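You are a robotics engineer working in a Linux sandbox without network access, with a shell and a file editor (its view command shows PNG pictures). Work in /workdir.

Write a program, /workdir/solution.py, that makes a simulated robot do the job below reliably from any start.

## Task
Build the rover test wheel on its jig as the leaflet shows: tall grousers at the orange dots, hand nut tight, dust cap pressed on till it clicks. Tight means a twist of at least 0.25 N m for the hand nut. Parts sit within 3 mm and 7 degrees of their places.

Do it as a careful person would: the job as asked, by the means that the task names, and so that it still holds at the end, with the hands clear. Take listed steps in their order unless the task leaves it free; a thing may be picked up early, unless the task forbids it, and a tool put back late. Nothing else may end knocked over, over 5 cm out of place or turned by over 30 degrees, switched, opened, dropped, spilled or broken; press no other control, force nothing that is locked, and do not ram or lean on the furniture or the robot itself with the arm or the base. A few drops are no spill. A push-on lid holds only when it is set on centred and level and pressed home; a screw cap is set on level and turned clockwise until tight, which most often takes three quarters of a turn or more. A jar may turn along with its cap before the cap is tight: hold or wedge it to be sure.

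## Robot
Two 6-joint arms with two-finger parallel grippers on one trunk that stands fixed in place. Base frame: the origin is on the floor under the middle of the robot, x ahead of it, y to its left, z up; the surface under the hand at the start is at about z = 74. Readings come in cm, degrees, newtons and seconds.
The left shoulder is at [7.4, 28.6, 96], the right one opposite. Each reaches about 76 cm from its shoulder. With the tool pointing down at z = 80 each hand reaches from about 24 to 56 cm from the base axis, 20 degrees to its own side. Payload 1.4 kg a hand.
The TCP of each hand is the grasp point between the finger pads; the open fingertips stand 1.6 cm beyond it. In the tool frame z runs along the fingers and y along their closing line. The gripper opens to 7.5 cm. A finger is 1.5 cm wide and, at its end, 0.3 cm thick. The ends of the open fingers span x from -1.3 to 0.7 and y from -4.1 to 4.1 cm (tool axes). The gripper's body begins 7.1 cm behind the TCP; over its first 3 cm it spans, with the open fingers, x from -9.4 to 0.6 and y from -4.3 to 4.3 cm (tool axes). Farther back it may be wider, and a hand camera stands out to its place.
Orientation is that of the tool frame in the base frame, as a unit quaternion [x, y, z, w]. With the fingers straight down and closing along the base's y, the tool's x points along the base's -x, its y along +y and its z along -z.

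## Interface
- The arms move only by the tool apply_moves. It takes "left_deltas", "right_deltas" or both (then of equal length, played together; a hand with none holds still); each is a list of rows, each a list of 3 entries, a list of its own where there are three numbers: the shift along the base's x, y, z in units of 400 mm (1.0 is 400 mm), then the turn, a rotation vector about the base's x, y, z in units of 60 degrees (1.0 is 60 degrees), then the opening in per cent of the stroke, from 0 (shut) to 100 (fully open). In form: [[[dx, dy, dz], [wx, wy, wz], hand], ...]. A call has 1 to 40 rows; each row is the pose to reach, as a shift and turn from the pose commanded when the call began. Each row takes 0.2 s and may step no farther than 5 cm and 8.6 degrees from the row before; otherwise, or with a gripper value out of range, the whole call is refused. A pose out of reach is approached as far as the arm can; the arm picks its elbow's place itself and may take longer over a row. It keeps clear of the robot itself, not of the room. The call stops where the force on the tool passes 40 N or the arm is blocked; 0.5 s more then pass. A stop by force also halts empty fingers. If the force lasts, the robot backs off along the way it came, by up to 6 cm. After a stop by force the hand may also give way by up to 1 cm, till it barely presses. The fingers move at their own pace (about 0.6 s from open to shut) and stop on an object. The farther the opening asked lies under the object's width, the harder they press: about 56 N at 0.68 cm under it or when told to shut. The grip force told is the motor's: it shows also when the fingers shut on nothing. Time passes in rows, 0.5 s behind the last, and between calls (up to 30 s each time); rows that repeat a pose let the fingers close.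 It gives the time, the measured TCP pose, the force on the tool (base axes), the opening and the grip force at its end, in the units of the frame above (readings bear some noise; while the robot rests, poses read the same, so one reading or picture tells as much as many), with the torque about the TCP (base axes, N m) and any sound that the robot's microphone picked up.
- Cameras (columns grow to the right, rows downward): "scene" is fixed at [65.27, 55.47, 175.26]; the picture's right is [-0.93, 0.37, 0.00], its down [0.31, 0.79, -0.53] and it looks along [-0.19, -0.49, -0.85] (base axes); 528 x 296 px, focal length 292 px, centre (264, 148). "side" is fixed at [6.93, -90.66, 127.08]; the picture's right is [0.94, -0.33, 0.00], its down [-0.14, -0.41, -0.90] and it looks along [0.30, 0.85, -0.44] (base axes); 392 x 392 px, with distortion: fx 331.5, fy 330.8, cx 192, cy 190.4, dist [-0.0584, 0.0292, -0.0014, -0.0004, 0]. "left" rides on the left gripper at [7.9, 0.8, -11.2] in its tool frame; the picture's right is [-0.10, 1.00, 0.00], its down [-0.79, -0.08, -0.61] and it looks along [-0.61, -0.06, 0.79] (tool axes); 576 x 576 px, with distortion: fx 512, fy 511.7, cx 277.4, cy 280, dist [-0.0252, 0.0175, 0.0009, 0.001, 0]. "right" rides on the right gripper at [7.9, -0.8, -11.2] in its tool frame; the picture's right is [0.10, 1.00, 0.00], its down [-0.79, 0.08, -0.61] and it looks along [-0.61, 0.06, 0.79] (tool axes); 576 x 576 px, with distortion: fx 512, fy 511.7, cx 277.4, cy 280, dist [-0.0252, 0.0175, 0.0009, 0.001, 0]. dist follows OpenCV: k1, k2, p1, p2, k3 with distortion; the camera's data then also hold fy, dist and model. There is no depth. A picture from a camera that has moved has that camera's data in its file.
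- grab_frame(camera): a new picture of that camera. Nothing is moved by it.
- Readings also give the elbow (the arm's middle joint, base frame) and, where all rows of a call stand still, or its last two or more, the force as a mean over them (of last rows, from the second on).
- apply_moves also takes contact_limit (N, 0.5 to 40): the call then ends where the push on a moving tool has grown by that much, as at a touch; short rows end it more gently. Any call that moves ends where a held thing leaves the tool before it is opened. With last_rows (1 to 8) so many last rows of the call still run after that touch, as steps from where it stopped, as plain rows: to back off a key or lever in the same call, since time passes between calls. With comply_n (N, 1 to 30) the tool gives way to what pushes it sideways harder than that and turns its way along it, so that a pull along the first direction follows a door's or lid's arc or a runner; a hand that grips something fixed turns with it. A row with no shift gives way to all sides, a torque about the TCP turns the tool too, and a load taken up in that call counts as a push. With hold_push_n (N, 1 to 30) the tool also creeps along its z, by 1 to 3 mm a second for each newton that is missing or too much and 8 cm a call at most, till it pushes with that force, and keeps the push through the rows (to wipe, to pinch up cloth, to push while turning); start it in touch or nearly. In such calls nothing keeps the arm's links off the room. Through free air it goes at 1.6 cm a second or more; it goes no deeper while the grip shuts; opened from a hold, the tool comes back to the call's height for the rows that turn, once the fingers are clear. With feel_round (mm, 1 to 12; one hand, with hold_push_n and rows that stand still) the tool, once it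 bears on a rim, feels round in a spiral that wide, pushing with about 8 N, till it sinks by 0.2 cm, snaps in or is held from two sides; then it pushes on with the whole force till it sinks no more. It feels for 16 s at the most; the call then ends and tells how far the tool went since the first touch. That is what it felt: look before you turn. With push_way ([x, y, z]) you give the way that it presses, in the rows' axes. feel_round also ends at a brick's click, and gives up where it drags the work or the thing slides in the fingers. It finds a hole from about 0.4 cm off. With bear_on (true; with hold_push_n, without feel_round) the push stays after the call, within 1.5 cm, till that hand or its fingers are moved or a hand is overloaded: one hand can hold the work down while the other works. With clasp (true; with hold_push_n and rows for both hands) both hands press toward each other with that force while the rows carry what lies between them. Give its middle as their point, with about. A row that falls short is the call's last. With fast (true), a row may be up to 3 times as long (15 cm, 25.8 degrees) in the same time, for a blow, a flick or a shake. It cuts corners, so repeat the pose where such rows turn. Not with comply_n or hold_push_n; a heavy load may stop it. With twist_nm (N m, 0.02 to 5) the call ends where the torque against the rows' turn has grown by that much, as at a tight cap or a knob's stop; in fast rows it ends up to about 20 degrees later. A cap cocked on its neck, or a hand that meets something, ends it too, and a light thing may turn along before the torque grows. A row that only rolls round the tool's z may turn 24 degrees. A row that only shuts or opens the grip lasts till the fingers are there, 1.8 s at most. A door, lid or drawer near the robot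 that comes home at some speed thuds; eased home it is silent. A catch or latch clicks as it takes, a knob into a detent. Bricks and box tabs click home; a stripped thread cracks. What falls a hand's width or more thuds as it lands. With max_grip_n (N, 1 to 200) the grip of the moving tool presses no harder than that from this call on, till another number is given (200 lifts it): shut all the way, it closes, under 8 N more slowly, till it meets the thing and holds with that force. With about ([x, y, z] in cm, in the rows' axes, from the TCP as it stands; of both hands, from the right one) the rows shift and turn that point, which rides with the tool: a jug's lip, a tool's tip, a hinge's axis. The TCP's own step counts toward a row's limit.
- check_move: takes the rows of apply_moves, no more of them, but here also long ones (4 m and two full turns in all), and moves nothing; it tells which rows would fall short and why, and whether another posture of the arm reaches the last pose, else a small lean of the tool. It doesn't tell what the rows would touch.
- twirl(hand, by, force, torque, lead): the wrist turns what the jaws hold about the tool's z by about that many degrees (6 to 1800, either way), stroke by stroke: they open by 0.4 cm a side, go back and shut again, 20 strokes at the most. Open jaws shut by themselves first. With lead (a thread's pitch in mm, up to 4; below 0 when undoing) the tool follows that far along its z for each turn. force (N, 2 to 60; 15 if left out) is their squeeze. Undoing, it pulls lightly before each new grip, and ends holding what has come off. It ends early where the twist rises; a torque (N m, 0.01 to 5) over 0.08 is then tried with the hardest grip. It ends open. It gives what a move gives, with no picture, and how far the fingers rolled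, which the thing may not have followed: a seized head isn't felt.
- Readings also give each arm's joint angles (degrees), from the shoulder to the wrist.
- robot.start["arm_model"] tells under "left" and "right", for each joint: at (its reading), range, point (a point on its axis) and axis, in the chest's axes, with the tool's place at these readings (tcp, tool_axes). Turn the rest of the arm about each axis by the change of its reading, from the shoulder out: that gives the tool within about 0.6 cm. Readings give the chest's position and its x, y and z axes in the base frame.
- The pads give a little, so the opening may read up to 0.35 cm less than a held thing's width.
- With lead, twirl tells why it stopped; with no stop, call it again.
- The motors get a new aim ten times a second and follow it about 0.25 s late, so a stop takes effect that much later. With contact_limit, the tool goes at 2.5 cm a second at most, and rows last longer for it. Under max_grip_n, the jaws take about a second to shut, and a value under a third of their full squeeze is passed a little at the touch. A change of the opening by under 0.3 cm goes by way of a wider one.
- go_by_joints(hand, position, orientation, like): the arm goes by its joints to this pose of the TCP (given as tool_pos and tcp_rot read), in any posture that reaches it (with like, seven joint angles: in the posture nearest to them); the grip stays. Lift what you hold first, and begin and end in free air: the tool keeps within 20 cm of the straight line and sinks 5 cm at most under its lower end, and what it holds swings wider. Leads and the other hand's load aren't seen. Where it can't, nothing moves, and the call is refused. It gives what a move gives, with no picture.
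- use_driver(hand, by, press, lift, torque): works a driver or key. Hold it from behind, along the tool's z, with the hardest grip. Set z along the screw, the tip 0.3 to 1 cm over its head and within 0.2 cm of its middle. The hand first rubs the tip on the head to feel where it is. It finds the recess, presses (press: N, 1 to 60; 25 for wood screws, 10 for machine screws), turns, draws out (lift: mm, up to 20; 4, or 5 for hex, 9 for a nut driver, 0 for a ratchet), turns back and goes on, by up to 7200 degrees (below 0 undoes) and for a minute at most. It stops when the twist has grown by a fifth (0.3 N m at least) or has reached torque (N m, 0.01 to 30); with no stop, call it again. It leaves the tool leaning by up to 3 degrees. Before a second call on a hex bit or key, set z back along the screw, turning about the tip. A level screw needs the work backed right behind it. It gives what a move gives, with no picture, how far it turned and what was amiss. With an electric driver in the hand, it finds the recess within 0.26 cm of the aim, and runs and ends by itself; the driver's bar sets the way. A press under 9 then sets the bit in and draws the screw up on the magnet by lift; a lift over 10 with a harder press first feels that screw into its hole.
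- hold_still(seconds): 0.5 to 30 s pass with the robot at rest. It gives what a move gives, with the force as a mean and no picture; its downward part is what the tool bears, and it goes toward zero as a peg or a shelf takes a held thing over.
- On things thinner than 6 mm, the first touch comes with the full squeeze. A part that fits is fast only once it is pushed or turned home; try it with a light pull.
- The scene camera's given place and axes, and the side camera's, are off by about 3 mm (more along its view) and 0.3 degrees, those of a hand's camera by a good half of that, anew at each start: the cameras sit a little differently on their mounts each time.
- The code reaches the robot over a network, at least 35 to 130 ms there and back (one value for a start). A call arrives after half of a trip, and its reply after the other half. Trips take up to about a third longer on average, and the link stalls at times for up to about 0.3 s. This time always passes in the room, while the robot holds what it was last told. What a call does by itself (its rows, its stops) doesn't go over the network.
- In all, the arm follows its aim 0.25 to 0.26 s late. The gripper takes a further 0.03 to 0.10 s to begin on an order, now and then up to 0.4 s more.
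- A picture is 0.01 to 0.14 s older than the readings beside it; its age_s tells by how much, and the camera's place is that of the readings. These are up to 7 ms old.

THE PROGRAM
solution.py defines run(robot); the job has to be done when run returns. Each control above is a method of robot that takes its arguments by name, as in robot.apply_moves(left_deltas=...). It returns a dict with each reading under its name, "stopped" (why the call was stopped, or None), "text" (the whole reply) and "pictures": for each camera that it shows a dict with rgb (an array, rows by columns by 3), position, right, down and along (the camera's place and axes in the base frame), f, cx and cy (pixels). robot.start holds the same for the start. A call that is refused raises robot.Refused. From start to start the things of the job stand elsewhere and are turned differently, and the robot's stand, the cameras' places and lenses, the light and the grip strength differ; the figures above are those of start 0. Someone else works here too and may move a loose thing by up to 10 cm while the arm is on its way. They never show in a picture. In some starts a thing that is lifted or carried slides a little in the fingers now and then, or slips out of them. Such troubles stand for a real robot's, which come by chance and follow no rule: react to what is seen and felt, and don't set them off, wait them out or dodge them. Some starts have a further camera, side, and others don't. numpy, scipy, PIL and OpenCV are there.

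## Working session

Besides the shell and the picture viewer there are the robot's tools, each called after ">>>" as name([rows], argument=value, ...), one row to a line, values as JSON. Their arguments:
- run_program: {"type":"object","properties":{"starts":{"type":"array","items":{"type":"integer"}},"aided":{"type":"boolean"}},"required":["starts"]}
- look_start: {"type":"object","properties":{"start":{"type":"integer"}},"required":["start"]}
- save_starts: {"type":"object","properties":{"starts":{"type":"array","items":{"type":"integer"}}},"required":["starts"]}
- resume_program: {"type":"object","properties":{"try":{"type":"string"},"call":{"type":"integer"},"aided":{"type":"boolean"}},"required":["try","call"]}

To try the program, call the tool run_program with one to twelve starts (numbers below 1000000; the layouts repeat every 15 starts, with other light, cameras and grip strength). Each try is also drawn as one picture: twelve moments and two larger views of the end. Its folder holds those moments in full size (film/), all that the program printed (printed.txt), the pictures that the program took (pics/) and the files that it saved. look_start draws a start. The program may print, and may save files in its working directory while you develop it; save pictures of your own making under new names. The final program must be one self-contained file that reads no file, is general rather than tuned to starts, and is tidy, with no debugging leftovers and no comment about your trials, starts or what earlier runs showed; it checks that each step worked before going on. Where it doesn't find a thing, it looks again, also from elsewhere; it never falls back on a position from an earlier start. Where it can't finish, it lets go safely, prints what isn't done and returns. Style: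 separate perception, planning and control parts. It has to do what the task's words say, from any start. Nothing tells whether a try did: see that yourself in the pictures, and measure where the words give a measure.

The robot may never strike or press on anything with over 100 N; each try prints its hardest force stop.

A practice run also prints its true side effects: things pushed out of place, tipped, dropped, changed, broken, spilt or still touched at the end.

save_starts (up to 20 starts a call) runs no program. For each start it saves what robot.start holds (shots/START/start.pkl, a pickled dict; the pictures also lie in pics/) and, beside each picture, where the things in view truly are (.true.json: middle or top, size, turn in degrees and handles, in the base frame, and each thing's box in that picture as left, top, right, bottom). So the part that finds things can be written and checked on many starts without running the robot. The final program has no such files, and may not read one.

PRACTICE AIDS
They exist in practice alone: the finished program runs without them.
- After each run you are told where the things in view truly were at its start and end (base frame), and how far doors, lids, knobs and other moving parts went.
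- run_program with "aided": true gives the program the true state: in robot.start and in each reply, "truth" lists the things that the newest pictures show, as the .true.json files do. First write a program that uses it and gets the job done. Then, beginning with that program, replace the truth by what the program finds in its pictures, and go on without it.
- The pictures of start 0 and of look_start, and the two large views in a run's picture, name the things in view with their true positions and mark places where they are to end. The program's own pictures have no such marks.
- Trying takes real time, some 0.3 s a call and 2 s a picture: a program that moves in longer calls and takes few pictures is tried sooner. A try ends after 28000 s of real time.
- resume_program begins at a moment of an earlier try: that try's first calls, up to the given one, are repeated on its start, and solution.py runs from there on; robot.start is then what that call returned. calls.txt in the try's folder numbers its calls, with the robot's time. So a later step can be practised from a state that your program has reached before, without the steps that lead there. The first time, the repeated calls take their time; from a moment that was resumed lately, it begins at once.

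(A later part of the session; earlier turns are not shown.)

```bash
cd /workdir && cat src/h_task.py
```

```text
# ======================================================================================
# The task: getting about and finding things
# ======================================================================================

FULL_GRIP = 200


class Workplace:
    """The robot at its bench: it knows where things are and gets its hands there."""

    SURVEY_VIEWS, SEARCH_VIEWS = 14, 30

    def __init__(self, robot):
        self.link = Link(robot)
        jig_pose = self.rough_jig_pose()
        self.calibration = Calibration(robot.start, jig_pose)
        self.bench = Bench(jig_pose)
        self.eyes = Eyes(self.calibration, self.bench)
        self.arms = [Arm(self.link, side, self.calibration) for side in SIDES]
        self.planner, self.lookout = Planner(self.bench, self.arms), None
        self.empty = {shape: list(seats) for shape, seats in STEPS.items()}

    @property
    def wanted(self):
        return {shape: len(seats) for shape, seats in self.empty.items()}

    def rough_jig_pose(self):
        """The likeliest place of the jig in any camera's picture."""
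        chart, guesses = Chart((22, 78), (-40, 40), 0.5), []
        pictures = self.link.readings["pictures"]
        for again, camera in itertools.product((False, True), ("scene", "left", "right", "side")):
            if camera in pictures:
                view = View(self.link.picture(camera) if again else pictures[camera])
                guesses += guess_flat(view, JIG, chart, MAT_Z, count=1)
                if guesses and guesses[-1][0] > 0.55:
                    break
        if not guesses:
            raise Trouble("the jig is not to be seen")
        return max(guesses, key=lambda guess: guess[0])[1]

    def travel(self, arm, tool, opening=None):
        """Takes a hand to a pose by a free way, with the other arm out of the way."""
        self.park(self.planner.other(arm))
        cramped = opening is not None and self.planner.room_at(arm, arm.tool, opening) < 0
        self.go(arm, arm.reachable(tool), None if cramped else opening)
        if cramped:
            arm.set_opening(opening)

    def go(self, arm, goal, opening=None, ignore=(), onward=(), trust=1.0):
        width = arm.opening if opening is None else max(opening, arm.opening)
        path, room = self.planner.route(arm, goal, width, ignore)
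        arm.go(goal, path, np.maximum(1.4 * room, 1.5), opening, onward, trust)

    def park(self, arm):
        home = np.array([20.0 * SIDES[arm.side], 2, -2, 75, 0, 0])
        if norm(arm.joints - home) > 10:
            self.go(arm, home)

    def nearest_arm(self, point):
        return min(self.arms, key=lambda arm: norm(arm.chain.base[:2, 3] - point[:2]))

    def view_from(self, arm, tool):
        """A view from the empty hand at a pose, or from as far as it gets."""
        with contextlib.suppress(Trouble):
            self.travel(arm, tool, STROKE)
        return arm.look()

    def face(self, arm, thing, away, choice):
        """Turns a hand's camera on a thing; later choices look from other sides. Tells whether it could."""
        tools = self.planner.viewpoints(arm, thing.middle, away, tilt=-25)
        if not len(tools):
            return False
        corners = np.unique(thing.shape.corners.round(1), axis=0)
        others = [other for other in self.bench.things if other is not thing]
        shown = np.array([in_sight(eye, thing, corners, others, 0.0).mean() for eye in (tools @ arm.camera)[:, :3, 3]])
        tools = tools[shown >= 0.8 * shown.max()]
        self.travel(arm, self.planner.spread_out(arm, tools[:25], choice + 1)[-1], None if arm.held else STROKE)
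        return True

    def calibrate(self, arm):
        """Learns an arm's errors from views of the bare jig."""
        sighted, camera = 0, None
        for away in (31, 38, 27):
            tools = self.planner.viewpoints(arm, self.bench.jig.pose[:3, 3] + (0, 0, 4), away, tilt=-20)
            tools = tools[tools[:, 2, 3] > MAT_Z + STUD_TOP + 4]
            for tool in self.planner.spread_out(arm, tools[:60], 4) if len(tools) else ():
                view = self.view_from(arm, tool)
                if camera is None:
                    camera = camera_on_hand(view)
                    arm.camera = view.camera = arm.camera if camera is None else camera
                    self.calibration.place(view)
                if self.eyes.sight_jig(view):
                    sighted += 1
                    self.eyes.sight_holders(view)
            if sighted >= 3:
                return
        if not sighted:
            raise Trouble(f"the {arm.side} hand's camera does not find the jig")

    def roam(self, count, place=None):
        """So many views of the bench, one by one; the first ones show the place, if one is given."""
        for arm, tool in itertools.islice(self.lookout.tour(place), count):
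            view = self.view_from(arm, tool)
            self.eyes.sight_holders(view)
            yield view

    def survey(self):
        """Learns the arms' errors, looks over the whole bench and takes stock of the loose parts."""
        for arm in self.arms[::-1]:
            self.calibrate(arm)
        self.lookout, views = Lookout(self.planner), []
        for view in self.roam(self.SURVEY_VIEWS):
            for fit in (self.eyes.spot_flat(view, shape) for shape in (DRUM, COVER)):
                if fit and fit.seen > 0.5:
                    self.eyes.learn_level(view, fit)
            views.append(view)
        for view in views:
            self.calibration.place(view)
        self.eyes.reseat()
        self.eyes.take_stock(views, self.wanted)
        note("survey", [(shape.name, len(self.bench.find(shape))) for shape in STEPS if self.missing(shape)])
        self.search(STEPS)

    def missing(self, shape):
        return len(self.bench.find(shape)) < self.wanted[shape]

    def search(self, shapes, place=None):
        """Looks for the parts of these shapes that are missing, first round the place, if one is given."""
        views = self.roam(self.SEARCH_VIEWS, place)
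        while any(map(self.missing, shapes)) and (view := next(views, None)):
            for shape in filter(self.missing, shapes):
                self.eyes.sight_kind(view, shape)
            note("search", [(shape.name, len(self.bench.find(shape))) for shape in shapes if self.missing(shape)])

    def standing(self, arm, thing, highest, expected=0.0):
        """How much higher than expected a part stands on the jig, seen from here or from elsewhere; or None."""
        heights = []
        for choice in range(4):
            arm = self.nearest_arm(thing.middle) if choice else arm
            with contextlib.suppress(Trouble):
                if choice == 0 or self.face(arm, thing, 22, choice - 1):
                    view = arm.look()
                    self.eyes.sight_wheel(view)
                    height = self.eyes.sight_seated(view, thing, highest)
                    heights += [] if height is None else [height - expected]
            if len(heights) > 1 or (heights and heights[0] < SEATED):
                break
        return min(heights, default=None)


# ======================================================================================
# The task: the nut
# ======================================================================================

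class NutDriver:
    """Turns the nut down with one hand, stroke by stroke, and measures the twist that it bears."""

    # The running grip slips before the twist can do harm. The twist aimed at leaves room for the joints' friction.
    RUNNING_GRIP, SNUG_TWIST, TIGHT_TWIST = 40, 0.15, 0.55
    MOST_TURNS, MOST_TRIES = 12, 6

    def __init__(self, place, nut):
        self.place, self.nut = place, nut
        self.arm, self.grip, self.first, self.last = place.planner.best_stroke()
        self.height, self.snug, self.idle = THREAD_LENGTH, False, [0.12]

    @property
    def axis(self):
        return self.place.bench.jig.pose[:3, 3]

    @property
    def yaw(self):
        return self.first + wrap(yaw_of(self.arm.tool @ inv(self.grip.pose)) - self.first + 90) - 90

    @property
    def twist(self):
        return self.arm.twist(self.axis) - np.median(self.idle)

    def tool(self, yaw, lift=0.0):
        return shift(*self.axis) @ shift(z=NUT_Z + self.height + lift) @ turn(Z, yaw) @ self.grip.pose

    def swing(self, start, end, lift):
        yaws = np.linspace(start, end, 3 + int(abs(end - start) / 8))
        return list(self.arm.reachable([self.tool(yaw, lift) for yaw in yaws]))

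    def reach_down(self):
        """Brings the open fingers down beside the nut, by sight."""
        arm, eyes = self.arm, self.place.eyes
        self.place.travel(arm, self.tool(self.first, 2.8), self.grip.opening)
        view = arm.look()
        eyes.sight_wheel(view)
        height = eyes.sight_seated(view, self.nut, STUD_TOP - NUT_Z)
        self.height = self.height if height is None else max(height, 0.0)
        note(" screw", arm.side, self.first, self.last, tilt_of(self.grip.pose), self.height)
        hover = self.tool(self.first, 1.5)
        arm.go(arm.reachable(hover), onward=arm.straight(hover, self.tool(self.first), 0.6), trust=0.5)

    def take_hold(self, force):
        self.arm.set_opening(0.0, max_grip_n=force)
        if not self.grip.holds(self.arm.opening):
            raise Trouble("the fingers missed the nut")

    def run_down(self):
        """Turns the nut through a stroke, or till it is snug."""
        self.take_hold(self.RUNNING_GRIP)
        try:
            self.arm.follow(self.swing(self.yaw, self.last, -0.25), trust=0.0, twist_nm=self.SNUG_TWIST)
        except Stopped:
            self.snug = True
            return
        self.snug = self.twist > self.SNUG_TWIST
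        if not self.snug:
            self.idle.append(self.arm.twist(self.axis))
        note("  stroke", self.height, self.arm.twist(self.axis), (inv(self.place.bench.jig.pose) @ self.arm.tool @ inv(self.grip.pose))[:3, 3], self.arm.reading("grip_force"))

    def twist_home(self):
        """Turns the snug nut on, little by little. Gives the twist if it gets tight, else None."""
        self.take_hold(FULL_GRIP)
        twists = []
        for yaw in np.arange(self.yaw - 2, self.last, -2.0):
            self.arm.follow([self.arm.reachable(self.tool(yaw, -0.1))] * 2, trust=0.0)
            twists.append(self.twist)
            note("  twist", yaw, twists[-1], self.arm.reading("ft_torque"), self.arm.reading("grip_force"))
            # One reading may be far too high, so the twist has to last for three steps.
            if len(twists) >= 3 and min(twists[-3:]) >= self.TIGHT_TWIST:
                return min(twists[-3:])
            if len(twists) >= 6 and np.median(twists[-3:]) < self.SNUG_TWIST:
                self.snug = False
                break
        return None

    def swing_back(self):
        yaw = self.yaw
        self.height = max(self.height - THREAD_PITCH * (self.first - yaw) / 360, 0.0)
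        rows = [self.arm.reachable(self.tool(yaw))] * 2 + self.swing(yaw, self.first, 0.1)
        self.arm.follow(rows, self.grip.opening, trust=0.5)

    def screw(self):
        self.reach_down()
        for _ in range(math.ceil(360 * self.MOST_TURNS / (self.first - self.last))):
            if not self.snug:
                self.run_down()
            if self.snug and self.yaw > self.last + 14:
                twist = self.twist_home()
                if twist:
                    return twist
            if self.snug or self.yaw < self.last + 30:
                self.swing_back()
        raise Trouble("the nut does not get tight")

    def tighten(self):
        """Gives the twist (N m) that the tight nut has borne."""
        for tries_left in reversed(range(self.MOST_TRIES)):
            try:
                return self.screw()
            except Trouble as trouble:
                note("TROUBLE", trouble)
                if not tries_left:
                    raise
            finally:
                self.arm.follow([self.arm.joints] * 2, self.grip.opening, trust=0.0)
                self.arm.lift(4.0)


# ======================================================================================
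# The task: the leaflet's steps
# ======================================================================================

class Job(Workplace):
    """Takes the parts up one by one, puts them on the jig and sees that they are there."""

    MOST_SETBACKS, MOST_RECOVERIES = 20, 6
    # The camera is least sure of depth, so a part is tried this far beyond its seat along the line of sight.
    GROUSER_AIMS, AXLE_AIMS = (0.04, 0.2, -0.13, 0.04, 0.3), (0.0, -0.25, 0.25)

    def __init__(self, robot):
        super().__init__(robot)
        self.twist, self.doubts = None, []

    # ----- taking parts up and setting them down

    def inspect(self, move):
        """Looks at the part of a transfer from close by, till it is seen where the hand expects it."""
        arm, thing = move.arm, move.source.thing
        room = self.planner.room_at(arm, thing.pose @ move.taken, move.grip.opening, [thing])
        for _ in range(3):
            expected = thing.pose
            self.travel(arm, self.planner.look_before(arm, expected @ move.taken, thing), STROKE)
            view = arm.look()
            self.eyes.sight_holders(view)
            if thing not in self.eyes.sight_kind(view, thing.shape, thing.middle):
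                self.bench.forget(thing)
                raise Trouble(f"the {thing.shape.name} is not where it was")
            change = offset(inv(expected) @ thing.pose)
            note("pick", arm.side, thing.shape.name, thing.middle, "change", change, "cost", move.cost, "seat" if move.target.seat else "stage")
            if self.planner.room_at(arm, thing.pose @ move.taken, move.grip.opening, [thing]) < min(room - 0.25, 0.1):
                raise Trouble(f"the {thing.shape.name} has moved")
            if norm(change[:3]) < 2.0 and norm(change[3:]) < 15:
                return

    def reach_for(self, move):
        """Brings the fingers down beside the part of a transfer, as it is seen. Gives by how much they miss."""
        self.inspect(move)
        arm, thing, grip = move.arm, move.source.thing, move.grip
        grasp = thing.pose @ move.taken
        hover, low = (shift(*way_up(grasp, move.source.sheltered) * z) @ grasp for z in (move.source.rise, 0.7))
        descent = arm.straight(hover, low, 1.2) + arm.straight(low, shift(z=-grip.press) @ grasp, 0.35)
        arm.set_opening(grip.opening)
        self.go(arm, arm.reachable(hover), None, [thing], descent, trust=0.0)
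        miss = (inv(arm.tool) @ grasp @ shift(*PAD))[:3, 3] - PAD
        if norm(miss) > 1.0:
            raise Trouble(f"the fingers do not get down to the {thing.shape.name}")
        return miss

    def shove(self, move):
        """Pushes the part of a transfer over the mat, and finds it again."""
        self.reach_for(move)
        arm, thing = move.arm, move.source.thing
< truncated lines 321-332 >
...         # The lower fingertip rises as it closes in, so it is put down on the floor again just short of the part.
            arm.set_opening(grip.width + 0.5)
            arm.slide(shift(z=-grip.press) @ arm.tool_at(arm.aim), grip.press)
        arm.set_opening(0.0, max_grip_n=FULL_GRIP)
        note(" miss", miss, "width", arm.opening, grip.width)
        self.bench.forget(thing)
        if not grip.holds(arm.opening):
            raise Trouble(f"the fingers missed the {thing.shape.name}")
        arm.held, arm.bearing = Thing(thing.shape, shift(miss[X], 0, miss[Z]) @ inv(grip.pose)), True
        arm.lift(move.source.rise, move.source.sheltered)
        self.check_held(arm, grip)

    def check_held(self, arm, grip):
        """Sees how the held part sits in the fingers. Gives the view, and the part as it blocks the sight."""
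        view = arm.look()
        if not grip.holds(arm.opening):
            raise Trouble(f"the {arm.held.shape.name} has slipped out of the fingers")
        self.eyes.sight_held(view, arm.held)
        return view, [Thing(arm.held.shape, view.tool @ arm.held.pose)]

    def release(self, arm, grip, rise, resting=True):
        """Lets the held part go and draws the hand up."""
        if resting:
            arm.set_bearing(False)
        arm.set_opening(grip.opening)
        arm.held = None
        with contextlib.suppress(Stopped):
            arm.lift(rise)

    def set_down(self, arm, grip, goal):
        """Sets the held part down at a pose on the bench."""
        self.travel(arm, shift(z=3.0) @ self.planner.resting_tool(arm, grip, goal))
        self.eyes.sight_holders(*self.check_held(arm, grip))
        tool = self.planner.resting_tool(arm, grip, goal)
        hover, rest = shift(z=1.5) @ tool, shift(z=-0.3) @ tool
        arm.go(arm.reachable(hover), onward=arm.straight(hover, rest, 0.5), trust=0.0)
        note(" set down", offset(inv(goal) @ arm.tool @ arm.held.pose))
        self.bench.loose.append(Thing(arm.held.shape, shift(*(arm.tool @ arm.held.pose - goal)[:2, 3]) @ goal))
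        self.release(arm, grip, 4.0)

    def pull_out(self, arm, height, sheltered, straight):
        """Lifts a hand that may be caught. Unless it has to go straight, it may tilt, which spares the arm's reach."""
        if straight:
            arm.lift(height, sheltered)
        else:
            goal = np.clip(self.planner.raised(arm, arm.joints, height), arm.chain.LOW + 1, arm.chain.HIGH - 1)
            arm.follow(arm.timed(np.linspace(arm.joints, goal, 8), 0.8), trust=0.5)

    def recover(self, move):
        """Frees the hand after a transfer has failed; a part that it still holds is set down."""
        arm = move.arm
        sheltered = move.source.sheltered and arm.tool[Z, 3] < MAT_Z + DRUM_Z + 2
        for attempt in range(1, self.MOST_RECOVERIES + 1):
            try:
                if not (arm.held and move.grip.holds(arm.opening)):
                    arm.held = None
                    arm.set_opening(max(move.grip.opening, arm.opening))
                    self.pull_out(arm, 4.0, sheltered, attempt % 2)
                    return
                foot = transform(arm.tool @ arm.held.pose, arm.held.shape.corners)[:, Z].min()
                on_jig = norm((arm.tool - self.bench.jig.pose)[:2, 3]) < 12
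                height = max(MAT_Z + STUD_TOP + 1 - foot, 0.5) if on_jig else 2.0
                self.pull_out(arm, height, sheltered, attempt % 2)
                self.set_down(arm, move.grip, self.planner.refuge(move) if attempt < 4 else move.origin)
                return
            except Trouble as trouble:
                note("TROUBLE", trouble)
                if attempt == self.MOST_RECOVERIES:
                    raise

    # ----- putting parts on the jig

    def approach(self, move):
        """Brings the held part over its seat, and both into sight. The spacer and the drum may hide the jig."""
        arm, seat = move.arm, move.target.seat
        for choice in range(3):
            if choice and self.face(arm, self.bench.landmark, 26, choice - 1):
                self.eyes.sight_wheel(*self.check_held(arm, move.grip))
            hover = shift(z=seat.clear) @ self.bench.seat_pose(seat) @ move.twin @ inv(arm.held.pose)
            # Till the wheel is seen from there, the hand may be lower than it seems.
            higher = shift(z=0.8) @ hover
            self.travel(arm, higher if self.planner.room_at(arm, higher, arm.opening) > 0 else hover)
            if self.eyes.sight_wheel(*self.check_held(arm, move.grip)) or seat.shape in (SPACER, DRUM):
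                return

    def align(self, move, beyond):
        """Lines the held part up by sight, so far beyond its seat. Gives the pose that it is aimed at."""
        arm, seat = move.arm, move.target.seat
        self.approach(move)
        for count in range(5):
            if count == 1:
                self.eyes.sight_wheel(*self.check_held(arm, move.grip))
            goal = self.bench.seat_pose(seat) @ move.twin
            if count < 2: truly(self, arm, goal)
            goal = shift(*beyond * unit((goal - arm.tool @ arm.camera)[:2, 3])) @ goal
            if self.planner.room_at(arm, shift(z=move.target.drop) @ goal @ inv(arm.held.pose), arm.opening) < -0.3:
                raise Trouble(f"the {seat.shape.name} sits badly in the fingers")
            hover = shift(z=seat.clear) @ goal
            error = offset(inv(hover) @ arm.tool @ arm.held.pose)
            note("  err", error)
            if norm(error[:2]) < seat.play and norm(error[3:]) < 1.5:
                break
            arm.go(arm.reachable(hover @ inv(arm.held.pose)), trust=0.6)
        return goal

    def lower(self, arm, goal, height, step, trust=0.0):
        """Lowers the held part toward a height over the goal."""
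        wanted = shift(z=height) @ goal
        arm.slide(wanted @ inv(arm.held.pose), step, trust)
        note(" lower", height, offset(inv(wanted) @ arm.tool @ arm.held.pose))

    def feel(self, arm, goal, height, radii):
        """Circles round the goal with a light push, so that the held part may slip into its guide."""
        angles = np.arange(0, 1080, 45.0)
        circles = [shift(radius * math.cos(angle * RAD), radius * math.sin(angle * RAD), height)
                   for radius, angle in zip(np.linspace(*radii, len(angles)), angles)]
        tools = np.array(circles + [shift(z=height)] * 2) @ goal @ inv(arm.held.pose)
        arm.follow(list(arm.reachable(tools)), trust=0.0)
        note(" FEEL", radii, offset(inv(shift(z=height) @ goal) @ arm.tool @ arm.held.pose))

    def sink(self, arm, goal, height, step, enough, feeling=True):
        """Lowers the held part toward a height, feeling about if need be. Tells whether it got low enough."""
        def sunk():
            error = (arm.tool @ arm.held.pose - goal)[:3, 3]
            return self.link.clicked or (error[Z] < enough and norm(error[:2]) < 0.6)

        self.lower(arm, goal, height, step)
        for radii in ((0.25, 0.5), (0.5, 0.8)) if feeling else ():
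            if not sunk():
                reached = (arm.tool @ arm.held.pose - goal)[Z, 3]
                self.feel(arm, goal, max(height, reached - 1.0), radii)
                if height < reached - 1.0:
                    self.lower(arm, goal, height, step)
        return sunk()

    def enter(self, arm, seat, goal):
        """Lowers the held part into the mouth of its guide. Tells whether it went in."""
        if seat.clear > seat.entry + 2:
            self.lower(arm, goal, seat.entry + 0.8, 1.2, trust=0.7)
        slotted = seat.shape in GROUSERS
        sunk = self.sink(arm, goal, seat.entry - 1.2, 0.4, seat.entry - 0.6, feeling=not slotted)
        outside = slotted and (inv(self.bench.seat_pose(seat)) @ arm.tool @ arm.held.pose)[X, 3] > 0.35
        return sunk and not outside

    def insert(self, move):
        """Threads the held part on to its guide and takes it down to where it is let go."""
        arm, seat, drop = move.arm, move.target.seat, move.target.drop
        self.link.sounds.clear()
        for beyond in self.GROUSER_AIMS if seat.shape in GROUSERS else self.AXLE_AIMS:
            goal = self.align(move, beyond)
            if self.enter(arm, seat, goal):
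                if seat.shape is CAP:
                    if self.click_home(arm):
                        return
                elif self.sink(arm, goal, drop or -0.4, 0.9, drop + 1.0 if drop else SEATED):
                    return
            arm.lift(max(seat.clear - (arm.tool @ arm.held.pose - goal)[Z, 3], 0.5))
        raise Trouble(f"the {seat.shape.name} does not go in")

    def click_home(self, arm):
        """Presses the held cap down, harder and harder, till it clicks. Tells whether it did."""
        for force in range(4, 29, 4):
            if self.link.clicked or not arm.press(force):
                break
            note(" press", force, (inv(self.bench.jig.pose) @ arm.tool @ arm.held.pose)[:3, 3], tilt_of(arm.tool @ arm.held.pose), arm.reading("ft_force"))
        arm.press(0.0)
        return self.link.clicked

    def work_down(self, move):
        """Takes hold of a part that has stuck where it was let go, and works it down."""
        arm, grip, drop = move.arm, move.grip, move.target.drop
        goal = self.bench.seat_pose(move.target.seat) @ move.twin
        self.travel(arm, shift(z=drop + 3.0) @ goal @ grip.pose, grip.opening)
        arm.slide(shift(z=drop) @ goal @ grip.pose, 0.8)
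        arm.set_opening(0.0, max_grip_n=FULL_GRIP)
        arm.held, arm.bearing = Thing(move.target.seat.shape, inv(grip.pose)), False
        try:
            self.feel(arm, goal, drop - 0.5, (0.3, 0.1))
        finally:
            self.release(arm, grip, 4.0)

    def mount(self, move):
        """Brings the held part to its seat and sees that it is there."""
        arm, seat, drop = move.arm, move.target.seat, move.target.drop
        self.insert(move)
        self.release(arm, move.grip, min(seat.clear - drop, 7.0), resting=not drop)
        thing = Thing(seat.shape, self.bench.jig.pose @ seat.pose, seat.pose)
        self.bench.mounted.append(thing)
        expected = THREAD_LENGTH if seat.shape is NUT else 0.0
        height = self.standing(arm, thing, seat.entry, expected)
        note(" STANDING", height)
        if height is None:
            self.eyes.fallen.add(seat.shape)
            self.search([seat.shape], thing.middle)
            if not self.missing(seat.shape):
                self.bench.mounted.remove(thing)
                raise Trouble(f"the {seat.shape.name} has fallen off")
        self.empty[seat.shape].remove(seat)
        if height is not None and height > SEATED and seat.shape is not CAP:
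            with contextlib.suppress(Trouble):
                self.work_down(move)
            height = self.standing(arm, thing, seat.entry, expected)
            note(" STANDING", height)
        if height is None or height > SEATED:
            self.doubts.append(f"a {seat.shape.name} is not seen to sit in its place")

    def tighten(self):
        nut = self.bench.find(NUT, self.bench.mounted)[0]
        driver = NutDriver(self, nut)
        self.twist = driver.tighten()
        height = self.standing(driver.arm, nut, STUD_TOP - NUT_Z)
        note(" STANDING", height)
        if height is None or height > SEATED:
            self.doubts.append("the hand nut is tight, but not seen to be down on the washer")

    # ----- the leaflet

    def carry_out(self, move):
        """Makes a transfer. Tells whether it went well; if not, the hand is freed and the part is looked for."""
        try:
            if isinstance(move, Shove):
                self.shove(move)
            elif move.target.seat:
                self.pick(move)
                self.mount(move)
            else:
                self.pick(move)
                self.set_down(move.arm, move.grip, move.target.pose @ move.twin)
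            return True
        except Trouble as trouble:
            note("TROUBLE", trouble)
            place = move.arm.tool[:3, 3]
            self.planner.shun(move)
            self.eyes.fallen.add(move.source.thing.shape)
            self.recover(move)
            self.search([move.source.thing.shape], place)
            return False

    def install(self, shape):
        """Fills all seats for parts of one shape."""
        setbacks = 0
        while self.empty[shape]:
            if setbacks > self.MOST_SETBACKS:
                raise Trouble(f"the {shape.name} does not get to its place")
            if not self.bench.find(shape):
                self.search([shape], self.bench.jig.middle)
            if not self.bench.find(shape):
                raise Trouble(f"no {shape.name} is to be found")
            move = self.planner.next_transfer(self.empty[shape])
            if move is None:
                # No grip suits the parts as they are thought to lie, so they are looked at afresh.
                note("TROUBLE no grip")
                place = self.bench.find(shape)[0].middle
                for thing in self.bench.find(shape):
                    self.bench.forget(thing)
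                self.search([shape], place)
                setbacks += 2
            elif self.carry_out(move):
                setbacks = 0 if move.target.seat else setbacks + 0.5
            else:
                setbacks += 1

    def build(self):
        self.survey()
        for shape in STEPS:
            self.install(shape)
            if shape is NUT:
                self.tighten()

    def withdraw(self):
        """Takes both hands clear. A part that is still held is lowered on to what lies below it."""
        for arm in self.arms:
            if arm.held:
                foot = transform(arm.tool @ arm.held.pose, arm.held.shape.corners)[:, Z].min()
                with contextlib.suppress(Trouble):
                    arm.slide(shift(z=MAT_Z - foot) @ arm.tool, 0.5, contact_limit=15)
                arm.set_opening(min(arm.opening + 1.5, STROKE))
                arm.held = None
            for rise in (0.0, 8.0):
                with contextlib.suppress(Trouble):
                    if rise:
                        arm.lift(rise)
                    self.park(arm)
                    break

    def report(self):
        undone = [f"{count} x {shape.name} not fitted" for shape, count in self.wanted.items() if count]
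        undone += ["the hand nut is not tight"] * (self.twist is None) + self.doubts
        if undone:
            return "Not done: " + "; ".join(undone) + "."
        return f"The wheel is built: the hand nut bore {self.twist:.2f} N m and the dust cap clicked."


def run(robot):
    try:
        job = Job(robot)
    except Trouble as trouble:
        print(f"Not done: the wheel is not begun, since {trouble}.")
        return
    try:
        job.build()
    except Trouble as trouble:
        print(f"Stopped: {trouble}.")
    finally:
        job.withdraw()
        print(job.report())
```

```bash
cd /workdir && sed -n 312,345p src/h_task.py; echo ------; cat src/f_planning.py | sed -n 1,300p
```

```text
        miss = (inv(arm.tool) @ grasp @ shift(*PAD))[:3, 3] - PAD
        if norm(miss) > 1.0:
            raise Trouble(f"the fingers do not get down to the {thing.shape.name}")
        return miss

    def shove(self, move):
        """Pushes the part of a transfer over the mat, and finds it again."""
        self.reach_for(move)
        arm, thing = move.arm, move.source.thing
        self.bench.forget(thing)
        arm.slide(shift(*(move.target.pose - move.source.pose)[:3, 3]) @ arm.tool_at(arm.aim), 0.5)
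        note(" SHOVED", (move.target.pose - move.source.pose)[:3, 3], arm.reading("ft_force"))
        arm.lift(move.target.rise)
        self.search([thing.shape], arm.tool[:3, 3])

    def pick(self, move):
        """Takes up the part of a transfer."""
        miss = self.reach_for(move)
        arm, thing, grip = move.arm, move.source.thing, move.grip
        if grip.press and not globals().get("OLD"):
            # The lower fingertip rises as it closes in, so it is put down on the floor again just short of the part.
            arm.set_opening(grip.width + 0.5)
            arm.slide(shift(z=-grip.press) @ arm.tool_at(arm.aim), grip.press)
        arm.set_opening(0.0, max_grip_n=FULL_GRIP)
        note(" miss", miss, "width", arm.opening, grip.width)
        self.bench.forget(thing)
        if not grip.holds(arm.opening):
            raise Trouble(f"the fingers missed the {thing.shape.name}")
        arm.held, arm.bearing = Thing(thing.shape, shift(miss[X], 0, miss[Z]) @ inv(grip.pose)), True
        arm.lift(move.source.rise, move.source.sheltered)
        self.check_held(arm, grip)

    def check_held(self, arm, grip):
        """Sees how the held part sits in the fingers. Gives the view, and the part as it blocks the sight."""
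------


# ======================================================================================
# Planning: grips
# ======================================================================================

TILTS, LEANS = np.arange(-60, 46, 7.5), np.arange(-55, 41, 5.0)
GROUSER_GRIP_DEPTH = 1.8


class Grip:
    """A pinch of a part: the tool's pose in the part's frame, and the part's width there."""

    def __init__(self, point, heading, tilt, width, cost=0.0, frame=np.eye(4), press=0.0):
        """The pads meet over the point, with the fingertips down at its height.

        The hand leans by the tilt: below zero it points along the heading with its camera low.
        """
        tool = turn(Z, heading) @ turn(Y, tilt) @ DOWN
        pad, *tips = transform(tool, [PAD, (FINGER_FRONT, 0, 1.6), (FINGER[0][1], 0, 1.6)])
        lowest = min(tip[Z] for tip in tips)
        self.pose = inv(frame) @ shift(*np.subtract(point, (pad[X], pad[Y], lowest))) @ tool
        self.width, self.opening, self.press = width, width and max(width, HEAD_WIDTH) + 1.5, press
        self.cost = cost + abs(tilt + 20) / 80

    def holds(self, opening):
        """Whether shut fingers that read this opening have the part between them."""
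        return max(self.width - 0.55, 0.14) < opening < self.width + 0.35


def grips_for(shape, stance):
    """The ways to pinch a part that rests in this stance, but for those that its symmetries give."""
    length, height = shape.high[X], shape.high[Z]
    if shape is DRUM:
        return [Grip((4.7, 0, height - 1.7), heading, tilt, 1.4, cost)
                for heading, cost in ((180, 0.0), (0, 1.0)) for tilt in TILTS]
    if shape is COVER:
        return [Grip((0, 0, 0.5), heading, tilt, 4.76) for heading in range(0, 72, 18) for tilt in TILTS]
    if shape not in GROUSERS and stance == 1:
        return [Grip((share * height, 0, -0.7), heading, tilt, 2 * length, frame=ON_ITS_RIM)
                for share in (0.6, 0.75) for heading in (0, 180) for tilt in LEANS]
    if shape not in GROUSERS and stance == 2:
        return [Grip((0, 0, 0.2 - height), 0, tilt, 2 * length, frame=UPSIDE_DOWN) for tilt in LEANS]
    if shape not in GROUSERS:
        levels = {WASHER: ((-0.45, 0.0), (0.0, 1.0)), NUT: ((0.45, 0.0),)}.get(shape, ((0.2, 0.0),))
        return [Grip((0, 0, z), 0, tilt, 2 * length, cost) for z, cost in levels for tilt in TILTS]
    if stance == 0:
        z = height - GROUSER_GRIP_DEPTH
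        ways = [((0.2, 0, z), 0, HEAD_WIDTH, 0.4), ((0.2, 0, z), 180, HEAD_WIDTH, 0.2),
                ((length / 2, 0, z), 90, length, 0.0), ((length / 2, 0, z), -90, length, 0.0)]
        return [Grip(point, heading, tilt, width, cost) for point, heading, width, cost in ways for tilt in TILTS]
    grips = []
    for sign, tilt, along in itertools.product((1, -1), LEANS, (-1.5, 0.0, 1.5)):
        if stance == 1:
            point = (along, 0, max(length - 1.55, 0.8))
            grips.append(Grip(point, 90 - 90 * sign, tilt, BLADE_WIDTH, frame=turn(Y, -90)))
        else:
            grips.append(Grip((length / 2, along, -0.15), 90 * sign, tilt, length, frame=turn(X, 90), press=0.3))
    return grips


class Place:
    """A pose where a part is taken up or let go, and how far the tool has to rise from there.

    The tool rises straight up, but from a `sheltered` place it draws back along its fingers.
    """

    def __init__(self, pose, rise, thing=None, seat=None, drop=0.0, sheltered=False):
        self.pose, self.rise, self.thing, self.seat, self.drop = pose, rise, thing, seat, drop
        self.sheltered, self.cost = sheltered, (drop - seat.drops[0]) / 2 if seat else 0.0


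def way_up(tools, sheltered):
    """How the tool moves for each cm that it rises."""
    return np.where(np.expand_dims(sheltered, -1), tools[..., :3, Z] / tools[..., Z, Z, None], (0, 0, 1))


class Transfer:
    """One pick and place. `taken` and `put` are the tool's poses in the frames of the two places."""

    def __init__(self, cost, arm, grip, source, taken, target, put):
        self.cost, self.arm, self.grip = cost, arm, grip
        self.source, self.taken, self.target, self.put = source, taken, target, put

    @property
    def origin(self):
        """The part's pose before the transfer, turned as the grip has it."""
        return self.source.thing.pose @ self.taken @ inv(self.grip.pose)

    @property
    def twin(self):
        """The part's pose in the target's frame, turned as the grip has it."""
        return self.put @ inv(self.grip.pose)


class Shove(Transfer):
    """A transfer in which the shut fingers push the part over the mat."""

    LENGTH = 5.0


# ======================================================================================
# Planning: room for the arms
# ======================================================================================

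def least_distances(centres, radii, things, cap):
    """For each row of spheres, the least distance to any of the things, up to the cap."""
    flat, spans = centres.reshape(-1, 3), np.broadcast_to(radii, centres.shape[:2]).ravel()
    gaps = np.full(len(flat), float(cap))
    low = np.flatnonzero(flat[:, Z] - spans < MAT_Z + STUD_TOP + 2 + cap)
    for thing in things:
        corners = transform(thing.pose, thing.shape.corners)
        near = low if corners[:, Z].max() < MAT_Z + STUD_TOP + 2 else np.arange(len(flat))
        for axis in (Y, X, Z):
            values, reach = flat[near, axis], spans[near] + cap
            near = near[(values > corners[:, axis].min() - reach) & (values < corners[:, axis].max() + reach)]
        if len(near):
            found = thing.shape.distance(transform(inv(thing.pose), flat[near])) - spans[near]
            gaps[near] = np.minimum(gaps[near], found)
    return gaps.reshape(centres.shape[:2]).min(1)


def ball_gaps(centres, radii, other_centres, other_radii):
    gaps = norm(centres[..., :, None, :] - other_centres[..., None, :, :], axis=-1)
    return (gaps - radii[:, None] - other_radii).min((-1, -2))


class Planner:
    """Finds poses, routes and transfers that the arms can reach with room to spare."""

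    LEAST_SLACK, STAGING_COST = 3.0, 2.5
    CLUTTER_TOP = MAT_Z + 5.5
    LINK_RADII = np.concatenate([spheres[:, 3] for spheres in LINK_BALLS.values()])
    # Fingertips may come down to the floor; the rest of the hand keeps well off it.
    FLOOR_GRACE = np.where(HAND_SLIDES == 0, -0.3, np.where(HAND_BALLS[:, Z] > 0.5, 0.7, 0.1))

    def __init__(self, bench, arms):
        self.bench, self.arms = bench, arms
        self.random = np.random.default_rng(0)
        self.shunned, self.least_room = [], 0.3

    def spheres(self, arm, joints, opening):
        """The centres of the spheres of the hand, of the links, and of the hand where the robot reads it to be."""
        frames = arm.chain.frames(joints)
        local = HAND_BALLS[:, :3] + (np.reshape(opening, (-1, 1)) * HAND_SLIDES)[..., None] * (0, 1, 0)
        links = [transform(frames[k], spheres[:, :3]) for k, spheres in LINK_BALLS.items()]
        return transform(arm.tool_at(joints), local), np.concatenate(links, 1), transform(frames[-1], local)

    def room(self, arm, joints, opening, ignore=(), held=None, other_arm=False, cap=1.5):
        """The least distance between the arm and all else, for each row of joints."""
        hand, links, as_read = self.spheres(arm, joints, opening)
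        things = [thing for thing in self.bench.obstacles() if thing not in ignore]
        radii, body, own = HAND_BALLS[:, 3], HAND_SLIDES == 0, len(LINK_BALLS[1]) + len(LINK_BALLS[2]) - 1
        head = body & (HAND_BALLS[:, Z] > -13)
        gaps = [least_distances(hand, radii + 0.3 * body, things, cap),
                least_distances(as_read, radii + 0.2 + 0.9 * body, [self.bench.platform], cap),
                least_distances(hand + self.FLOOR_GRACE[:, None] * (0, 0, 1), radii, self.bench.floors, cap),
                least_distances(links[:, 2:], self.LINK_RADII[2:] + 0.5, things + self.bench.floors, cap),
                2 * ball_gaps(hand[:, head], radii[head], links[:, :own], self.LINK_RADII[:own] + 1.0)]
        if held:
            points = transform(arm.tool_at(joints) @ held.pose, np.unique(held.shape.corners.round(), axis=0))
            gaps.append(least_distances(points, 0.3, things + self.bench.floors, cap))
        if other_arm:
            other = self.other(arm)
            theirs = np.concatenate(self.spheres(other, other.joints[None], other.opening)[:2], 1)[0]
            big = np.r_[radii, self.LINK_RADII]
            mine = np.concatenate([hand, links], 1)
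            gaps.append(ball_gaps(mine[:, big > 0.6], big[big > 0.6], theirs[big > 0.6], big[big > 0.6] + 2.0))
        return np.min(gaps, axis=0)

    def other(self, arm):
        return next(other for other in self.arms if other is not arm)

    def pose_costs(self, arm, tools, opening, rises=(0.0,), ignore=(), sheltered=False):
        """What it costs to have the tool at each pose and risen from it; inf where it cannot be."""
        shape, ways = tools.shape[:-2], way_up(tools, sheltered).reshape(-1, 1, 3)
        tools, opening = tools.reshape(-1, 4, 4), np.broadcast_to(opening, shape).ravel()
        rises = np.broadcast_to(rises, shape + np.shape(rises)[-1:]).reshape(-1, np.shape(rises)[-1])
        live = np.flatnonzero(tools[:, 2, 2] < -0.3)
        for side, pose in self.shunned:
            if side == arm.side:
                live = live[norm((tools[live] - pose)[:, :3] * (8, 8, 8, 1), axis=(1, 2)) > 3.5]
        raised = np.repeat(tools[live, None], rises.shape[1], 1)
        raised[..., :3, 3] += rises[live, :, None] * ways[live]
        joints = arm.joints_for(raised)
        slack = arm.chain.slack(joints).min(1)
        live, joints, slack = (values[slack > self.LEAST_SLACK] for values in (live, joints, slack))
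        room = np.full(len(live), np.inf)
        for level in range(rises.shape[1]):
            rows = np.flatnonzero(room > self.least_room)
            for some in np.array_split(rows, 1 + len(rows) // 1000) if len(rows) else ():
                found = self.room(arm, joints[some, level], opening[live[some]], ignore)
                room[some] = np.minimum(room[some], found)
        stretch = np.maximum(-30 - joints[:, 0, 2], 0)
        comfort = np.maximum(12 - slack, 0) / 10 + stretch / 15 + np.abs(joints[:, 0, 4:]) @ (1 / 150, 1 / 250)
        costs = np.full(len(tools), np.inf)
        costs[live] = np.where(room > self.least_room, comfort + np.maximum(1.0 - room, 0), np.inf)
        return costs.reshape(shape)

    def room_at(self, arm, tool, opening, ignore=()):
        """The room that the arm has with the tool at a pose; -inf if it does not reach there."""
        joints = arm.joints_for(tool[None])
        return self.room(arm, joints, opening, ignore)[0] if arm.chain.slack(joints)[0] > 1 else -np.inf

    def raised(self, arm, joints, height, back=0.0):
        """Joints that lift the tool and draw it back by about this much, letting it tilt a little."""
        weights = np.array([1, 1, 1, 0.1, 0.1, 0.1])
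        jacobian = arm.chain.jacobian(joints) * weights[:, None]
        way = np.r_[(-back, 0, height) @ arm.chain.forward(joints)[:3, :3], 0, 0, 0]
        return joints + np.linalg.solve(jacobian.T @ jacobian + 0.004 * np.eye(6), jacobian.T @ way)

    def off_axle(self, arm, joints):
        """How far from the jig's axle the held part hangs, for each row of joints."""
        middles = transform(arm.tool_at(joints), [arm.held.middle])[:, 0]
        return norm(middles[:, :2] - self.bench.jig.pose[:2, 3], axis=1)

    def route(self, arm, goal, opening, ignore=()):
        """A smooth way to the goal joints, high over the parts, and the room along it.

        A part that is not bound for the wheel is carried round it, since nothing can be got out of the drum.
        """
        start, shares = arm.joints, np.linspace(0, 1, 41)[:, None]
        low, high = np.minimum(arm.chain.LOW + 2, start), np.maximum(arm.chain.HIGH - 2, start)
        low[2] = min(arm.chain.STRETCHED + 12, start[2])
        skirting = arm.held and arm.held.shape.colour and self.off_axle(arm, goal[None])[0] > WHEEL_RADIUS + 1
        heights, backs = (0, 5, 11, 18, 28), (0, 8, 16, 24) if skirting else (0,)
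        lifts = sorted(itertools.product(heights, heights, backs), key=lambda lift: sum(lift) + max(lift))
        detours = [(self.raised(arm, start, a, back), self.raised(arm, goal, b, back)) for a, b, back in lifts]
        detours += [(self.raised(arm, start, 15) + self.random.normal(0, 18, 6),
                     self.raised(arm, goal, 15) + self.random.normal(0, 18, 6)) for _ in range(60)]
        best = None
        for count, (first, second) in enumerate(detours):
            bend = 3 * shares * (1 - shares) * ((1 - shares) * first + shares * second)
            path = np.clip((1 - shares) ** 3 * start + bend + shares ** 3 * goal, low, high)
            room = self.room(arm, path, opening, ignore, arm.held, other_arm=True, cap=4.0)
            tools = arm.tool_at(path)
            points = np.vstack([[PAD], transform(arm.held.pose, arm.held.shape.corners)]) if arm.held else [PAD]
            height = transform(tools, points)[..., Z].min(1) - self.CLUTTER_TOP
            ways = [np.maximum(norm(tools[:, :3, 3] - tools[k, :3, 3], axis=1) - 1, 0) for k in (0, -1)]
            lack = [np.minimum(2.0, np.minimum(gap[0] + 0.25 * ways[0], gap[-1] + 0.25 * ways[1])) - gap
                    for gap in (room, height)]
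            lack = max(lack[0].max(), 0.5 * lack[1].max())
            if skirting:
                radii = self.off_axle(arm, path)
                lack = max(lack, min(0.15 * (min(WHEEL_RADIUS + 2, radii[0], radii[-1]) - radii.min()), 0.7))
            if best is None or lack < best[0] - 0.05:
                best = lack, path, room
            if best[0] < 0.2 or (count >= len(lifts) and best[0] < 0.8):
                break
        _, path, room = best
        if room.min() < min(room[0], room[-1], 0.5) - 0.25:
            raise Trouble(f"the {arm.side} arm has no free way")
        return path, room

    def viewpoints(self, arm, point, away, tilt=-10.0, heading=None):
        """Tool poses from which the camera sees the point from about this far away, best first."""
        bearing = math.degrees(math.atan2(*(point - arm.chain.base[:3, 3])[1::-1]))
        heading = bearing if heading is None else heading
        tools, costs = [], []
        for swing, lean, scale in itertools.product(range(-80, 81, 20), np.arange(-45, 31, 7.5), (0.7, 0.85, 1, 1.2)):
            tool = turn(Z, bearing + swing) @ turn(Y, lean) @ DOWN
            seen = transform(tool @ arm.camera, [unit(np.array([0, -0.3, 1])) * away * scale])[0]
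            tools.append(shift(*(point - seen)) @ tool)
            costs.append(abs(lean - tilt) / 20 + abs(wrap(bearing + swing - heading)) / 50 + 4 * abs(scale - 1))
        tools = np.array(tools)
        joints = arm.joints_for(tools)
        good = np.flatnonzero((arm.chain.slack(joints) > 6) & (tools[:, 2, 3] > self.CLUTTER_TOP + 3))
        if len(good):
            good = good[self.room(arm, joints[good], STROKE, held=arm.held, cap=4.0) > 3.0]
        return tools[good[np.argsort(np.array(costs)[good])]]

    def spread_out(self, arm, tools, count):
        """So many of the poses, as unlike in their joints as can be, in a short order."""
        joints, chosen = arm.joints_for(tools), [0]
        while len(chosen) < min(count, len(tools)):
            chosen.append(int(norm(joints[:, None] - joints[chosen], axis=2).min(1).argmax()))
        order = min(itertools.permutations(chosen[1:]),
                    key=lambda rest: np.abs(np.diff(joints[[0, *rest]], axis=0)).max(1).sum())
        return tools[[0, *order]]

    def look_before(self, arm, tool, thing):
        """A pose from which the open hand sees the thing well and gets to the grasp quickly."""
        options = [(abs(back - 6) / 4 + abs(up - 1.5) / 3 + abs(lean) / 15,
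                    shift(z=up) @ tool @ turn(Y, lean) @ shift(z=-back))
                   for back in (4.5, 6, 8, 11) for up in (0, 1.5, 3, 5) for lean in (0, -10, 10, -20, 20)]
        tools = np.array([pose for _, pose in options])
        # Seen from low down, a part does not show how it is turned.
        elevations = np.arcsin(unit((tools @ arm.camera)[:, :3, 3] - thing.middle)[:, Z]) / RAD
        costs = np.array([cost for cost, _ in options]) + np.maximum(35 - elevations, 0) / 8
        corners = transform(thing.pose, thing.shape.corners if thing.shape.radius < 5 else [thing.shape.middle])
        seen = transform(inv(tools @ arm.camera), corners)
        good = (seen[..., Y] / seen[..., Z] > -0.5).all(1) & (arm.chain.slack(arm.joints_for(tools)) > 4)
        if good.any():
            good[good] = self.room(arm, arm.joints_for(tools[good]), STROKE) > 1.2
        if good.any():
            return tools[good][costs[good].argmin()]
        views = self.viewpoints(arm, thing.middle, 24, heading=yaw_of(tool) + 180)
        if not len(views):
            raise Trouble(f"the {arm.side} hand cannot see the {thing.shape.name}")
        return views[0]
```

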